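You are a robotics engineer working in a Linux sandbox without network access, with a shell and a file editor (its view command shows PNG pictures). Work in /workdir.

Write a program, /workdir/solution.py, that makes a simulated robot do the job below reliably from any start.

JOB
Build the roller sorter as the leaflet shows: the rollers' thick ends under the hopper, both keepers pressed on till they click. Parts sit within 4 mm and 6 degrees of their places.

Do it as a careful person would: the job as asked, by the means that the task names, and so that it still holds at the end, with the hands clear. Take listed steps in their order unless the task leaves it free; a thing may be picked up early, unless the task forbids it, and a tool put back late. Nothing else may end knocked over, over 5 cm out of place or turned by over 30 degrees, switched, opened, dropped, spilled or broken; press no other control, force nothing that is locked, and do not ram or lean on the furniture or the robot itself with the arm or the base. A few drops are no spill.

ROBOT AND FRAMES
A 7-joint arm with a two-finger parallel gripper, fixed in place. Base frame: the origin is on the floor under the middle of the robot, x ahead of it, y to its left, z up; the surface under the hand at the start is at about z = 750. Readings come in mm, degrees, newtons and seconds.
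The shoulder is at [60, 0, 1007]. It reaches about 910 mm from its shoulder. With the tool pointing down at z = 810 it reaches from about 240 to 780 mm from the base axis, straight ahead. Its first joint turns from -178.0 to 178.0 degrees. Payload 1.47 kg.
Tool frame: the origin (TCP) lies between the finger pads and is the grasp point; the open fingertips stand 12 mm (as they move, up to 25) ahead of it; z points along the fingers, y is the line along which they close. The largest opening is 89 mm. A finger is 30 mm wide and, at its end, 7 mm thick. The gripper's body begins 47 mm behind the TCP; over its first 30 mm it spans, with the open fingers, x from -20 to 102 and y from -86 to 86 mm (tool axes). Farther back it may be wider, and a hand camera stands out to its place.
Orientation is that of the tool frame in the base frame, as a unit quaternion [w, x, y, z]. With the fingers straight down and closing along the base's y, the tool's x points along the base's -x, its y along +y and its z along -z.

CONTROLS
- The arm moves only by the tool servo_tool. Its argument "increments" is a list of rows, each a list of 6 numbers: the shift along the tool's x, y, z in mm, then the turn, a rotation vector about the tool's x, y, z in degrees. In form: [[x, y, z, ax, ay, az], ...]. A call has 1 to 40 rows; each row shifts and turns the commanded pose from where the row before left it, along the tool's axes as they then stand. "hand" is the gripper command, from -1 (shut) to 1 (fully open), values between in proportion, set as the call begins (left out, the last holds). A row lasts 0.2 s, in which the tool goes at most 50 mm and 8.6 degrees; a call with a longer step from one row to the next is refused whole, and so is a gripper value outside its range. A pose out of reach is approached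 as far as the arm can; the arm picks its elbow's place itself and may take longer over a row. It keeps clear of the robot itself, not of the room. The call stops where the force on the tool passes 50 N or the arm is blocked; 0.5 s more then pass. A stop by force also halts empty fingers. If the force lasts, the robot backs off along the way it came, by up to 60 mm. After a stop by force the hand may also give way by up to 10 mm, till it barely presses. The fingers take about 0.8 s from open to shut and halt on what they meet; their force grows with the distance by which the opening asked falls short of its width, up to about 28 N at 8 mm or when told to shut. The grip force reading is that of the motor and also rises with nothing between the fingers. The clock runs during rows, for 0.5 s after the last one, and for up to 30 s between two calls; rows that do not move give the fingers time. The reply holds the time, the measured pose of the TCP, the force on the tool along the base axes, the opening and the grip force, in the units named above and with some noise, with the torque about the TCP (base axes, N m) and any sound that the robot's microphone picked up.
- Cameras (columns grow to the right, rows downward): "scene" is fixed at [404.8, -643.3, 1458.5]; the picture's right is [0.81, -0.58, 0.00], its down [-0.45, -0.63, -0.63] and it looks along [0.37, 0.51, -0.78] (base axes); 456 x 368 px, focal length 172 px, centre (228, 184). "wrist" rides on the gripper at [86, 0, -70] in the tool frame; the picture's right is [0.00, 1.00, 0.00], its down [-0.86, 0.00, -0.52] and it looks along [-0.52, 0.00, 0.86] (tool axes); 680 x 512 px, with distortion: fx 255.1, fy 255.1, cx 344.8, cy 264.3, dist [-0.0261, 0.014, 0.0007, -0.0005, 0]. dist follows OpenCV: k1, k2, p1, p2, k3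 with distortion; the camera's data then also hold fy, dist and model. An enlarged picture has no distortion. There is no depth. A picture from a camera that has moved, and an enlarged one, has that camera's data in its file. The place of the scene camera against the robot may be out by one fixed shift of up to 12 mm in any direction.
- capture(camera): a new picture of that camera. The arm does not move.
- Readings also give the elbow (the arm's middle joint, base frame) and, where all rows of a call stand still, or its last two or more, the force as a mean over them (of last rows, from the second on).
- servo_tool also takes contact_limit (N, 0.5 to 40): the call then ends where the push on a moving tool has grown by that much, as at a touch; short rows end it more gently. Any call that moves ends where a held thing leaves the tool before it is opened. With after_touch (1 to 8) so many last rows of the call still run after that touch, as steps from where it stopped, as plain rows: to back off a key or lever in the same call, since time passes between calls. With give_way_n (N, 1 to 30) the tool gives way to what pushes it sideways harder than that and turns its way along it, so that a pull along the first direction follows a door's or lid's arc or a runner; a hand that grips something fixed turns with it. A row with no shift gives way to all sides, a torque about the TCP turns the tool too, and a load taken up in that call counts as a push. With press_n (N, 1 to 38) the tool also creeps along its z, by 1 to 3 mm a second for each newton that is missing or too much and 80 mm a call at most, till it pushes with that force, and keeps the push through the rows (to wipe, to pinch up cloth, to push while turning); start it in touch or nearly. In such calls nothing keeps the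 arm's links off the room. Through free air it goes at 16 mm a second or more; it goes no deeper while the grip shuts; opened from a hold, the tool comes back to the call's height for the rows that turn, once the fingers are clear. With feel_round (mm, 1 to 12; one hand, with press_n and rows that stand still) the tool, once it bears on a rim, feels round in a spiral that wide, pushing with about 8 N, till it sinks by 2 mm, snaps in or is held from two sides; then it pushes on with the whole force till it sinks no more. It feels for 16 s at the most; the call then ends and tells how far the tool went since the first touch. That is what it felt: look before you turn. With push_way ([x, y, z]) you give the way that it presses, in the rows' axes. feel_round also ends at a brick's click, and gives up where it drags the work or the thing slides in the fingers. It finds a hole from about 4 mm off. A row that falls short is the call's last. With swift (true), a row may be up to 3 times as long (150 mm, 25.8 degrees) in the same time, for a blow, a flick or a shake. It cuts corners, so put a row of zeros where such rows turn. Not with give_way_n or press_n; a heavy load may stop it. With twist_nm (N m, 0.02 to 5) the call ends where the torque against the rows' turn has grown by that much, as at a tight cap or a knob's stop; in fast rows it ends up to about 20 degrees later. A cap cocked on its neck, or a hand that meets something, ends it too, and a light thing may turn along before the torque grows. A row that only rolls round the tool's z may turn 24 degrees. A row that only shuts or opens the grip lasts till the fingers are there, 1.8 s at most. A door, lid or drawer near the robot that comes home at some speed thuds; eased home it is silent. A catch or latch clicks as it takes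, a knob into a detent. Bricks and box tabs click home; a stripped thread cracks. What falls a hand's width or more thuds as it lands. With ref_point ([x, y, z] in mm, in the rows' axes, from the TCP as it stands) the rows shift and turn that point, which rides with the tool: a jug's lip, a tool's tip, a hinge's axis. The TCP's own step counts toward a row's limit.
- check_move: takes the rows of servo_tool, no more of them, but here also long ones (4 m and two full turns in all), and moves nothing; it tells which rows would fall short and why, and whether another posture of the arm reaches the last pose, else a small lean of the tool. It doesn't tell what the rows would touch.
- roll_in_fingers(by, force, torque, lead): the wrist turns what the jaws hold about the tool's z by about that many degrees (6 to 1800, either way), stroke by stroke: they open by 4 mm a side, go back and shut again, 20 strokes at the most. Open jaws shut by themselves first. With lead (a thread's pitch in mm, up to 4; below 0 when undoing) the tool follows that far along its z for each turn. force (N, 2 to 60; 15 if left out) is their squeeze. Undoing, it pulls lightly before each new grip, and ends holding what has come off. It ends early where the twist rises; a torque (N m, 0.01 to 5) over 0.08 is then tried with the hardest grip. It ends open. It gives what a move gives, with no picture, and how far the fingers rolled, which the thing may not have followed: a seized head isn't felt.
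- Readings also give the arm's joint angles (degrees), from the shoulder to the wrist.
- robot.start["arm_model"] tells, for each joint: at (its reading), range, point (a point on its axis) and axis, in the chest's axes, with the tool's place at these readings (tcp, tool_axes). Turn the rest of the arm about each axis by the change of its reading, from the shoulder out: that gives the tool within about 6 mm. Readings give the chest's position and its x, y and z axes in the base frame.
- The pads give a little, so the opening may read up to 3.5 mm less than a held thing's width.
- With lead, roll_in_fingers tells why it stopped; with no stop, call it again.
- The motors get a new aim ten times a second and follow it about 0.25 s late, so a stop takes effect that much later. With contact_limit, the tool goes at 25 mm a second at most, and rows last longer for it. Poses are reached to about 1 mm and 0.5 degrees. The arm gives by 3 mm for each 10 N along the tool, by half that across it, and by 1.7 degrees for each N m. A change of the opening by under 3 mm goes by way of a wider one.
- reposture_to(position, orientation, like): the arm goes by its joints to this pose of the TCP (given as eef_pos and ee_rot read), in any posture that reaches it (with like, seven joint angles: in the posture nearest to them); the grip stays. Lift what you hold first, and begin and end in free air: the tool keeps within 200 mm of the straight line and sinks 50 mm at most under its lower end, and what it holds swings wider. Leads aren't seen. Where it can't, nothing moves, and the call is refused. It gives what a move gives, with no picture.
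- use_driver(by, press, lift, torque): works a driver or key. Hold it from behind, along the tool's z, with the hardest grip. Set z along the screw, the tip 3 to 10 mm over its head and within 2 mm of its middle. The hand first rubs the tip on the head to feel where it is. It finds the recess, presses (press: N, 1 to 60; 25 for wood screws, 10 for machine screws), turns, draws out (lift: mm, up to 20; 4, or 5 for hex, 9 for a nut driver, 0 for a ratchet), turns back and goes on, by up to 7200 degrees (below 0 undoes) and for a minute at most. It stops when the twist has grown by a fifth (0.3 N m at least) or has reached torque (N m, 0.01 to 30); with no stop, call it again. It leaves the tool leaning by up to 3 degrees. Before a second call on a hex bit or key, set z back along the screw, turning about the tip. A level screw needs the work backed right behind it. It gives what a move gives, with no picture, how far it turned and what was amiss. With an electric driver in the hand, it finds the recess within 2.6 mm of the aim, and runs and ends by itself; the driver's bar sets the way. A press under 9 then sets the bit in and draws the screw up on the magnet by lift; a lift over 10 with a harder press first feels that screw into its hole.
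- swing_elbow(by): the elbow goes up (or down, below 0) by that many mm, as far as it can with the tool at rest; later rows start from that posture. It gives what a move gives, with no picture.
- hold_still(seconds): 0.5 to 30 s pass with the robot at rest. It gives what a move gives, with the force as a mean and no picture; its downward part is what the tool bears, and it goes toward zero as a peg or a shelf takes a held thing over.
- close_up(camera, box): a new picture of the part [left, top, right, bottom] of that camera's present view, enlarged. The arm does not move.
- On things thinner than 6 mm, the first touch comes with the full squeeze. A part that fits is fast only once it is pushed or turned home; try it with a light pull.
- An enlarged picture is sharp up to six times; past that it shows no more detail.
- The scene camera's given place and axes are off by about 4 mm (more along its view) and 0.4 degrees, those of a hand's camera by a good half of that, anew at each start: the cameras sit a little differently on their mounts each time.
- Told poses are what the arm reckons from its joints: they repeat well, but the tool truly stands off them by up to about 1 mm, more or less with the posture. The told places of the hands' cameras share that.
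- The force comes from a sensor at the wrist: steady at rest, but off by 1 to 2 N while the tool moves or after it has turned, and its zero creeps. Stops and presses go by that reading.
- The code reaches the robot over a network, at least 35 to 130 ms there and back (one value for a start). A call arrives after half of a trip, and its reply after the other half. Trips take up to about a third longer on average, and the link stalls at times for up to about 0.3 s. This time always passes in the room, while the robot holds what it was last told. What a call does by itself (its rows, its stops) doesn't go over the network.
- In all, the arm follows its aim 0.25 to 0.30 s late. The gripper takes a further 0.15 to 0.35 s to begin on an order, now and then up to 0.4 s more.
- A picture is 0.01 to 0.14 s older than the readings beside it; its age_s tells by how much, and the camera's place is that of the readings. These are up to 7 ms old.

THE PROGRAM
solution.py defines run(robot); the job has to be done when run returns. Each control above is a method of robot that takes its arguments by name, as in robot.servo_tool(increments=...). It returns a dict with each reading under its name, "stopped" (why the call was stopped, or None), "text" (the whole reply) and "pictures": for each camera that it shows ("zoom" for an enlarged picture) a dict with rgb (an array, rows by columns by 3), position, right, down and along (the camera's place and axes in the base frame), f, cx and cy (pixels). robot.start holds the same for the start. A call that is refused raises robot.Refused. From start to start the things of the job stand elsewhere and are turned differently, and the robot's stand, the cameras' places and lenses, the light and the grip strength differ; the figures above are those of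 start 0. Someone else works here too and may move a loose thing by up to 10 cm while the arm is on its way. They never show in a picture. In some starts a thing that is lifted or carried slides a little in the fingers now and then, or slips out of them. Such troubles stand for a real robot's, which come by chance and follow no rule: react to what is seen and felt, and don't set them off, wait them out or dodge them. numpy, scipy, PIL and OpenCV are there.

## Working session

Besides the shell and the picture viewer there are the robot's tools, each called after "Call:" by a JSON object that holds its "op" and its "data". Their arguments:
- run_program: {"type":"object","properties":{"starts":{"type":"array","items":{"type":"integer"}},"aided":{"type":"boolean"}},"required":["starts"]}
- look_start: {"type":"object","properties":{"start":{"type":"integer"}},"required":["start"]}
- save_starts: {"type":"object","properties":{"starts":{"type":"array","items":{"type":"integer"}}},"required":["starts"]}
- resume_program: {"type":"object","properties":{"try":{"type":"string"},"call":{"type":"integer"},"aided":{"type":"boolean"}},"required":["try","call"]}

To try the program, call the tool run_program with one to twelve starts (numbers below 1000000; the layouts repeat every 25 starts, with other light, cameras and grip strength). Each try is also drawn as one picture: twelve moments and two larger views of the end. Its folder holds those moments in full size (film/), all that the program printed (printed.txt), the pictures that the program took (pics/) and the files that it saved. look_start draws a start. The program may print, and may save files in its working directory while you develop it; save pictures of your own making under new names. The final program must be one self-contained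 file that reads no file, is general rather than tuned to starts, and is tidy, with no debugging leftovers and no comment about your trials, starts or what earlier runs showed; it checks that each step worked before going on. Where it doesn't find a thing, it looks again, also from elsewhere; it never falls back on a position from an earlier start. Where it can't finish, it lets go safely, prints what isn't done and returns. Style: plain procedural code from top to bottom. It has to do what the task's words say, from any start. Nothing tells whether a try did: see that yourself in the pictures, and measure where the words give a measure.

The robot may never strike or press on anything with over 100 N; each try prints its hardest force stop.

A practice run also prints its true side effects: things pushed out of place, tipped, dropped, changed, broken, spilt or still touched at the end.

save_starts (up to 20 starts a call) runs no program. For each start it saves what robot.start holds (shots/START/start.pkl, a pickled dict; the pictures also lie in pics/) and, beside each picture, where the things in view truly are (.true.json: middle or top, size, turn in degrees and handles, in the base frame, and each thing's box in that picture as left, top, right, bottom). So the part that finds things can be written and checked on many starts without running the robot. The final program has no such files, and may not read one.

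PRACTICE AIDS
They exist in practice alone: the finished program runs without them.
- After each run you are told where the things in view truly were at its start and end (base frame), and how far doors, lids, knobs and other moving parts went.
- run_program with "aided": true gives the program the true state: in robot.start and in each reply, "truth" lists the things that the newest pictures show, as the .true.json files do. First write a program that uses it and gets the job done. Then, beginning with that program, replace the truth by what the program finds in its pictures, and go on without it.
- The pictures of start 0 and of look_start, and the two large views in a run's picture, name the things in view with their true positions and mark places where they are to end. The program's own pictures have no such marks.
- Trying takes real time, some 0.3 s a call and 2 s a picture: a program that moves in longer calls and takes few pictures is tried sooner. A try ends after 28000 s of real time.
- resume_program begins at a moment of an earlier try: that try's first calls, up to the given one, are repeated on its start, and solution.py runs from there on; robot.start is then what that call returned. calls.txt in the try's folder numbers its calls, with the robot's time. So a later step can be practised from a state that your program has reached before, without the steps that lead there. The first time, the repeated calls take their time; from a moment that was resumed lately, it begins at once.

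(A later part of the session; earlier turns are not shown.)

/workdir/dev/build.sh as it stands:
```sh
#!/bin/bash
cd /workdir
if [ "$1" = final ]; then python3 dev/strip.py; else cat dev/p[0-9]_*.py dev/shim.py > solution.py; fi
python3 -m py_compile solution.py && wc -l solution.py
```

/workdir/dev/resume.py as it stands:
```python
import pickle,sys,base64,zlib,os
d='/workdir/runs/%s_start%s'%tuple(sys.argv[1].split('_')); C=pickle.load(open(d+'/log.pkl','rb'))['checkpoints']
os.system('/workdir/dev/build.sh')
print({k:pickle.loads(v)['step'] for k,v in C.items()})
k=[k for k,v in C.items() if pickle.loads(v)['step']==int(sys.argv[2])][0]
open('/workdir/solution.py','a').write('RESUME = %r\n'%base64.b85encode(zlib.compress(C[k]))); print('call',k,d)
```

View /tmp/m.png

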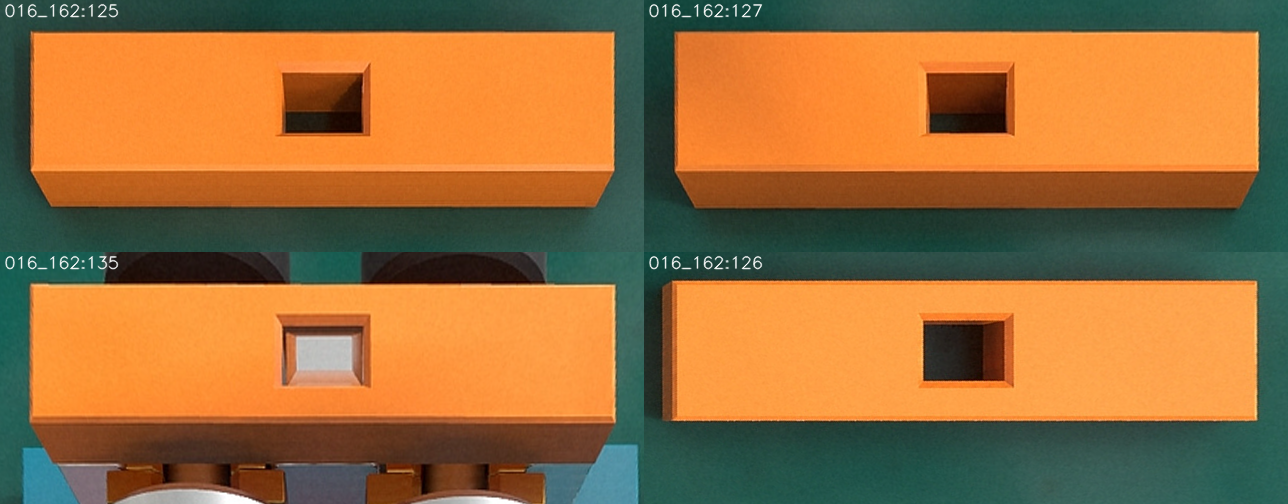

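```bash
cd /workdir/dev; wc -l p*.py shim.py resume.py build.sh; cat p1_shapes.py p2_arm.py
```

```text
  255 p1_shapes.py
  159 p2_arm.py
  384 p3_see.py
  200 p4_find.py
  242 p5_plan.py
  499 p6_job.py
   58 shim.py
    6 resume.py
    4 build.sh
 1807 total
"""Builds the roller sorter in the leaflet's order: cups, end frames, bearings, rollers, keepers, hopper.

Parts are found by colour and measured by fitting their edges in the wrist camera's pictures. Each
one is gripped, aligned over its seat by sight, set in by feel and then looked at again.
Lengths are in mm and angles in degrees; a pose is a 4 x 4 matrix.
"""
import itertools

import cv2
import numpy as np
from scipy.optimize import least_squares
from scipy.spatial import ConvexHull, cKDTree
from scipy.spatial.transform import Rotation

X, Y, Z = np.eye(3)
STATE = {}      # the robot, its last readings, the camera's mount, the bench's height, what is held
THINGS = []     # what has been found: dicts with kind, pose and, once built in, seat


# ---------------------------------------------------------------- poses

def pose(place=(0, 0, 0), turn=(0, 0, 0)):
    """The pose at this place, turned by this rotation vector."""
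    out = np.eye(4)
    out[:3, :3] = cv2.Rodrigues(np.radians(np.asarray(turn, float)))[0]
    out[:3, 3] = place
    return out


def pose_from_axes(place, axes):
    out = pose(place)
    left, _, right = np.linalg.svd(np.array(axes, float).T)
    out[:3, :3] = left @ right
    return out


def inverse(frame):
    return np.linalg.inv(frame)


def carry(frame, points):
    """Points given in the frame, in the frame's parent."""
    return np.asarray(points, float) @ frame[:3, :3].T + frame[:3, 3]


def moved(frame, shift=(0, 0, 0), turn=(0, 0, 0), about=None):
    """The frame turned about a point (its origin if left out) and shifted, in its parent's axes."""
    about = frame[:3, 3] if about is None else about
    return pose(about + np.asarray(shift, float), turn) @ pose(-about) @ frame


def raised(frame, by):
    return moved(frame, by * Z)


def turn_between(start, end):
    return np.degrees(cv2.Rodrigues(end[:3, :3] @ start[:3, :3].T)[0][:, 0])


def between(start, end, share):
    return moved(start, share * (end[:3, 3] - start[:3, 3]), share * turn_between(start, end))


def norm(vector):
    return float(np.linalg.norm(vector))


def grid(*axes):
    return np.array(list(itertools.product(*axes)), float)


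def span(half, step):
    return np.arange(-int(half / step), int(half / step) + 1) * float(step)


# ---------------------------------------------------------------- shapes

def ring(z, half_x, half_y, x=0.0, y=0.0, radius=0.0):
    """The corners of a level rectangle, rounded if it has a radius."""
    steps = np.radians(np.linspace(0, 90, 5)) if radius else [0.0]
    return np.array([[x + sx * (half_x - radius) + radius * np.cos(a + k * np.pi / 2),
                      y + sy * (half_y - radius) + radius * np.sin(a + k * np.pi / 2), z]
                     for k, (sx, sy) in enumerate([(1, 1), (-1, 1), (-1, -1), (1, -1)]) for a in steps])


def block(levels, x=0.0, y=0.0):
    """A convex solid through level rectangles, each given as (z, half x, half y)."""
    return np.vstack([ring(*level, x, y) for level in levels])


def bar(outline, x_from, x_to):
    """A convex outline in y and z, drawn out along x."""
    return np.array([[x, y, z] for x in (x_from, x_to) for y, z in outline], float)


def drum(sections):
    """A round solid about the x axis, through sections given as (x, radius)."""
    angles = np.arange(24) * np.pi / 12
    return np.array([[x, r * np.cos(a), r * np.sin(a)] for x, r in sections for a in angles])


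def depth_outside(planes, points):
    """How far each point lies outside a convex solid, at the least; below 0 inside."""
    return (planes[:, :3] @ points.T + planes[:, 3:]).max(axis=0)


def make_body(solids, pitch):
    """Convex solids with their face planes, and points about a pitch apart on their outer skin."""
    hulls = [ConvexHull(corners) for corners in solids]
    planes = [np.unique(hull.equations.round(5), axis=0) for hull in hulls]
    skin = [np.zeros((0, 6))]
    for corners, faces in zip(solids, planes):
        for face in faces:
            rim = corners[np.abs(corners @ face[:3] + face[3]) < 0.02]
            axes = np.linalg.svd(face[None, :3])[2][1:]
            flat = rim @ axes.T
            lines = [np.linspace(a, b, int((b - a) / pitch) + 2) for a, b in zip(flat.min(0), flat.max(0))]
            points = np.vstack([rim, grid(*lines) @ axes - face[3] * face[:3]])
            points = points[depth_outside(faces, points) < 0.05]
            points = points[np.min([depth_outside(p, points + 0.3 * face[:3]) for p in planes], axis=0) > 0]
            skin.append(np.hstack([points, np.tile(face[:3], (len(points), 1))]))
    skin, corners = np.vstack(skin), np.vstack(solids)
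    skin = skin[np.unique(np.rint(np.c_[skin[:, :3] / (0.8 * pitch), 0.7 * skin[:, 3:]]), axis=0, return_index=True)[1]]
    middle = (corners.min(axis=0) + corners.max(axis=0)) / 2
    return {"solids": solids, "hulls": hulls, "planes": planes, "skin": skin[:, :3], "normals": skin[:, 3:],
            "boxes": np.array([[solid.min(axis=0), solid.max(axis=0)] for solid in solids]),
            "corners": corners, "middle": middle, "radius": np.linalg.norm(corners - middle, axis=1).max()}


def make_shape(solids, loops=(), pitch=2.0, round_above=0.9):
    """A body with points along its edges and along loops (holes, labels) in its top faces.

    A loop is a ring and how far the faces that meet in it lean inward from level.
    Edges whose faces meet at a cosine over round_above are round: they show only as an outline.
    """
    shape, lines = make_body(solids, 2 * pitch), []
    for corners, *leans in loops:
        for start, end in zip(np.roll(corners, 1, axis=0), corners):
            inward = np.cross(Z, end - start) / norm(end - start)
            lines.append((start, end, *(np.cos(lean) * Z + np.sin(lean) * inward for lean in np.radians(leans)), 1))
    for corners, hull in zip(solids, shape["hulls"]):
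        for face, neighbours in enumerate(hull.neighbors):
            for k, other in enumerate(neighbours):
                one, two = hull.equations[face, :3], hull.equations[other, :3]
                if other > face and one @ two < 0.9999:
                    lines.append((*corners[np.delete(hull.simplices[face], k)], one, two, 0))
    rows = []
    for start, end, one, two, on_loop in lines:
        length = norm(end - start)
        count = max(1, round(length / pitch))
        rows += [np.r_[start + (end - start) * (i + 0.5) / count, (end - start) / length, one, two,
                       min(1.0, length / pitch), on_loop] for i in range(count)]
    points, along, one, two, share, on_loop = np.split(np.array(rows), [3, 6, 9, 12, 13], axis=1)
    filled = 0      # how many sixteenths of a small circle round the edge lie inside: 8 at a flush joint
    for angle in (np.arange(16) + 0.5) * np.pi / 8:
        probe = points + 0.15 * (np.cos(angle) * one + np.sin(angle) * np.cross(along, one))
        filled = filled + (np.min([depth_outside(p, probe) for p in shape["planes"]], axis=0) < 0)
    cosine, on_loop = (one * two).sum(axis=1), on_loop[:, 0] > 0
    rounded = (cosine > round_above) & (cosine < 0.99999)
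    keep = on_loop | (filled < 8) | (rounded & (filled == 8))
    shape.update(edges=points[keep], along=along[keep], one=one[keep], two=two[keep], on_loop=on_loop[keep],
                 rounded=rounded[keep], share=share[keep, 0], pitch=pitch)
    return shape


def mouth(z, half_x, half_y, bevel, x=0.0, y=0.0):
    """The two loops of a hole's bevelled mouth."""
    return [(ring(z, half_x + bevel, half_y + bevel, x, y), 0, 0), (ring(z - bevel, half_x, half_y, x, y), 45, 45)]


def bed_shape():
    solids = [block([(0, 145, 72), (17, 145, 72)]), block([(17, 11, 11), (103, 11, 11)], -68, 56),
              block([(103, 7, 7), (132, 7, 7), (134, 5, 5)], -68, 56)]
    loops = mouth(17, 10.5, 42.5, 1.5, -112) + mouth(17, 10.5, 42.5, 1.5, 112)
    for x in (-63, 0, 63):
        loops += mouth(17, 27.6, 26.6, 1.5, x) + [(ring(17.2, 23, 7, x, -50), 0, 0)]
    return make_shape(solids, loops, pitch=4.0)


def cup_shape():
    def outline(z, inset):
        return ring(z, 27 - inset, 25.85 - inset, radius=max(4.2 - inset, 0.5))

    walls = [outline(*level) for level in [(0, 2.4), (0.7, 0.7), (2.4, 0), (40.5, 0), (41.55, 0.45), (42, 1.5)]]
    return make_shape([np.vstack(walls)], [(ring(41.6, 24, 23), 0, 0)], round_above=0.6)


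def frame_shape():
    solids = [block([(0, 10, 42), (62, 10, 42)]), block([(82, 4, 5.5), (91.5, 4, 5.5), (93, 2.5, 4)]),
              bar([(-8.5, 62), (8.5, 62), (8.5, 80.5), (7, 82), (-7, 82), (-8.5, 80.5)], -10, 10)]
    solids += [bar([(s * 31.5, 62), (s * 42, 62), (s * 42, 82), (s * 33, 82), (s * 31.5, 80.5)], -10, 10)
               for s in (1, -1)]
    return make_shape(solids)


def bearing_shape():
    solids = []
    for x_from, x_to, half in [(-16, -10.6, 14), (-10.6, 10.6, 11), (10.6, 16, 14)]:
        solids.append(bar([(-half, 0), (half, 0), (half, 8), (-half, 8)], x_from, x_to))
        solids += [bar([(s * 5.4, 8), (s * half, 8), (s * half, 19.4), (s * 6.9, 19.4), (s * 5.4, 17.9)],
                       x_from, x_to) for s in (1, -1)]
    return make_shape(solids, pitch=1.2)


def roller_shape():
    return make_shape([drum(sections) for sections in [
        [(-142, 13.5), (-140.5, 15), (-132.5, 15), (-131, 13.5)], [(-131, 5), (128, 5), (129, 4)],
        [(-95, 14.5), (-93, 16.5), (-32, 16.5)], [(-32, 14.5), (32, 14.5)], [(32, 12), (93, 12), (95, 10)]]],
        pitch=3.0)


def keeper_shape():
    return make_shape([block([(0, 10, 42), (11.3, 10, 42), (12, 9.3, 41.3)])], mouth(12, 4.3, 5.8, 1.1),
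                      pitch=1.5)


def hopper_shape():
    return make_shape([block([(0, 14, 14), (30, 27, 27), (44, 27, 27)]), block([(22, 4, 11), (30, 4, 11)], 0, 32),
                       block([(0, 13, 13), (29.4, 13, 13), (30, 12.4, 12.4)], 0, 56)],
                      [(ring(44, 24, 24), 0, 0)] + mouth(30, 7.4, 7.4, 1.5, 0, 56))


def rest_shape():
    return make_shape([block([(0, 8, 52), (26, 8, 52)], x) for x in (-112, 112)] + [block([(0, 104, 8), (8, 104, 8)])],
                      pitch=3.0)


def fingertip(gap):
    """How far the fingertips stand ahead of the TCP: they swing forward as they shut."""
    return np.sqrt(55.0 ** 2 - (gap / 2 - 9) ** 2) - 30.0


def hand_body(gap, with_camera=True):
    """The gripper with its wrist in the tool frame, at this opening."""
    key = (round(float(gap)), with_camera)
    if key not in HANDS:
        tip, pad = fingertip(key[0]), key[0] / 2
        solids = [block([(-47, 26, 50), (-100, 38, 60), (-150, 40, 50)], 6), block([(-150, 48, 48), (-300, 55, 55)])]
        for s in (1, -1):
            solids.append(block([(tip, 15, 3.5), (tip - 17, 15, 3.5)], 0, s * (pad + 3.5)))
            solids.append(block([(tip - 17, 15, 6), (tip - 36, 15, 6)], 0, s * (pad + 6)))
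            solids.append(bar([(s * pad, tip - 36), (s * (pad + 16), tip - 36), (s * (pad + 42), tip - 66),
                               (s * 55, -100), (s * min(pad, 14), -60)], -19, 19))
        if with_camera:
            solids += [block([(-52, 19, 20), (-100, 19, 20)], 85),
                       bar([(-9, -72), (9, -72), (9, -130), (-9, -130)], 20, 80)]
        HANDS[key] = make_body(solids, 6.0)
    return HANDS[key]


HANDS = {}
CUP = cup_shape()
SHAPES = {"bed": bed_shape(), "red cup": CUP, "green cup": CUP, "yellow cup": CUP, "frame": frame_shape(),
          "bearing": bearing_shape(), "roller": roller_shape(), "keeper": keeper_shape(),
          "hopper": hopper_shape(), "rest": rest_shape()}


# ---------------------------------------------------------------- the arm

def read(reply):
    """Takes in a reply's readings, and counts the catches that were heard to take and not to let go again."""
    w, x, y, z = reply["ee_rot"]
    tool = pose_from_axes(reply["eef_pos"], Rotation.from_quat([x, y, z, w]).as_matrix().T)
    STATE.update(tool=tool, gap=reply["grip_width"], joints=np.array(reply["joint angles"], float),
                 force=np.array(reply["contact_force"], float))
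    heard = str(reply.get("heard"))
    STATE["catches"] += heard.count("snap") + heard.count("click") - heard.count("pop")
    if reply.get("heard"): note("HEARD", heard)  # dev
    return reply


def learn_arm(start):
    """Keeps the arm's model in the base frame, with each joint's motion as a twist matrix."""
    model, chest = start["arm_model"], pose_from_axes(start["chest position"], start["chest axes"])
    points, axes = carry(chest, model["point"]), np.array(model["axis"]) @ chest[:3, :3].T
    axes /= np.linalg.norm(axes, axis=1)[:, None]
    twists = np.zeros((7, 4, 4))
    twists[:, :3, :3], twists[:, :3, 3] = np.cross(np.eye(3), axes[:, None]), np.cross(points, axes)
    STATE["arm"] = {"at": np.array(model["at"]), "range": np.array(model["range"]), "points": points, "axes": axes,
                    "twists": twists, "tool": chest @ pose_from_axes(model["tcp"], model["tool_axes"])}


def arm_at(joints):
    """The tool's pose at these joint angles, and a point and the direction of each joint's axis."""
    arm = STATE["arm"]
    change, twists = np.radians(joints - arm["at"])[:, None, None], arm["twists"]
    steps = np.eye(4) + np.sin(change) * twists + (1 - np.cos(change)) * twists @ twists
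    frames = np.array(list(itertools.accumulate(steps, np.matmul)))
    points, axes = (np.einsum("nij,nj->ni", frames[:, :3, :3], arm[name]) for name in ("points", "axes"))
    return frames[-1] @ arm["tool"], points + frames[:, :3, 3], axes


def bearing_of(point):
    """The direction in which the point lies from the shoulder."""
    x, y, _ = point - STATE["arm"]["points"][0]
    return np.degrees(np.arctan2(y, x))


def side_of(tool):
    """The level direction across the plane in which the arm reaches for this pose."""
    x, y, _ = carry(tool, [0, 0, -WRIST_BACK]) - STATE["arm"]["points"][0]
    return np.array([-y, x, 0]) / np.hypot(x, y)


def solve_arm(tool, joints, elbow_out):
    """Joint angles near the given ones for this pose, with the elbow so far out to the side; or None."""
    side, errors = side_of(tool), [np.inf] * 3
    while len(errors) < 25:
        now, points, axes = arm_at(joints)
        error = np.concatenate([tool[:3, 3] - now[:3, 3], 300 * np.radians(turn_between(now, tool)),
                                [0.2 * (elbow_out - side @ (points[3] - points[0]))]])
        if norm(error[:6]) < 0.2 and abs(error[6]) < 2:
            return joints
        errors.append(norm(error))
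        if errors[-1] > 0.9 * errors[-4]:
            break
        tool_shift, elbow_shift = np.cross(axes, np.array([now[:3, 3], points[3]])[:, None] - points)
        slope = np.vstack([tool_shift.T, 300 * axes.T, 0.2 * elbow_shift @ side * (np.arange(7) < 3)])
        step = np.degrees(np.linalg.solve(slope.T @ slope + 40 * np.eye(7), slope.T @ error))
        joints = joints + step * min(1.0, 30 / np.abs(step).max())
    return None


def in_reach(tool):
    """Whether the wrist is neither too far from the shoulder nor too near it."""
    to_wrist = carry(tool, [0, 0, -WRIST_BACK]) - STATE["arm"]["points"][0]
    along = to_wrist @ tool[:3, 2]
    across = np.sqrt(max(to_wrist @ to_wrist - along ** 2, 0.0))
    return 170 < np.hypot(along, across - WRIST_ASIDE) < ARM_LENGTH


def postures(tools):
    """One elbow-up posture for each of these nearby poses, all on one branch and clear of the joints' ends."""
    if not all(in_reach(tool) for tool in tools):
        return None
    low, high = STATE["arm"]["range"].T
    bearing = bearing_of(tools[0][:3, 3])
    roll = bearing - np.degrees(np.arctan2(-tools[0][0, 1], tools[0][1, 1])) - 180
    for elbow_out in (0, 45, -45, 90, -90, 140, -140):
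        joints, found = np.array([bearing, 20, 0, 90, 0, 70, (roll + 180) % 360 - 180]), []
        for tool in tools:
            joints = solve_arm(tool, joints, elbow_out)
            if joints is None:
                return None
            if not found:
                joints[6] = (joints[6] + 180) % 360 - 180
            if np.any(joints < low + 8) or np.any(joints > high - 8) or not 12 < joints[5] < 135:
                break
            found.append(joints)
        if len(found) == len(tools):
            return found
    return None


def line_to(start, end, step):
    """Poses along the straight way from start (left out) to end."""
    count = int(np.ceil(max(1, norm(end[:3, 3] - start[:3, 3]) / step, norm(turn_between(start, end)) / 8)))
    return [between(start, end, k / count) for k in range(1, count + 1)]


def follow(path, **options):
    """Servos through the poses. Gives the last reply; STATE["aim"] keeps the commanded pose."""
    for first in range(0, len(path), 40):
        rows, before = [], STATE["aim"]
        for tool in path[first:first + 40]:
            step = inverse(before) @ tool
            rows.append(np.r_[step[:3, 3], turn_between(np.eye(4), step)].round(3).tolist())
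            before = tool
        reply = read(STATE["robot"].servo_tool(increments=rows, **options))
        if reply["stopped"] or not is_at(before, 4.0):
            STATE["aim"] = STATE["tool"]
            break
        STATE["aim"] = before if options else between(before, STATE["tool"], 0.4)
    return reply


def move(tool, step=30.0, **options):
    return follow(line_to(STATE["aim"], tool, step), **options)


def touch(tool, limit, step=1.2):
    """Goes slowly toward the pose till something pushes back with this force. Tells whether something did."""
    start = STATE["aim"]
    way = tool[:3, 3] - start[:3, 3]
    touched = bool(move(tool, step, contact_limit=limit)["stopped"])
    if touched:
        STATE["aim"] = between(start, tool, (STATE["tool"][:3, 3] - start[:3, 3]) @ way / (way @ way))
    return touched


def is_at(tool, within=3.0):
    return norm(tool[:3, 3] - STATE["tool"][:3, 3]) < within and norm(turn_between(tool, STATE["tool"])) < 2


def set_gap(gap):
    """Opens the fingers to this gap, or shuts them with the full squeeze at 0."""
    return follow([STATE["aim"]] * 2, hand=float(np.clip(2 * gap / FULL_GAP - 1, -1, 1)))


def reposture(tool, joints, halvings=2):
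    """Goes to the pose by the joints; where the robot finds no way there, in two halves."""
    x, y, z, w = Rotation.from_matrix(tool[:3, :3]).as_quat()
    try:
        read(STATE["robot"].reposture_to(position=tool[:3, 3].tolist(), orientation=[w, x, y, z],
                                         like=joints.tolist()))
        STATE["aim"] = tool if is_at(tool, 4.0) else STATE["tool"]
    except STATE["robot"].Refused:
        halfway = (STATE["joints"] + joints) / 2
        for leg in [(arm_at(halfway)[0], halfway), (tool, joints)] if halvings else []:
            reposture(*leg, halvings - 1)


FULL_GAP = 88.8
WRIST_BACK, WRIST_ASIDE, ARM_LENGTH = 247.0, 76.0, 640.0
```

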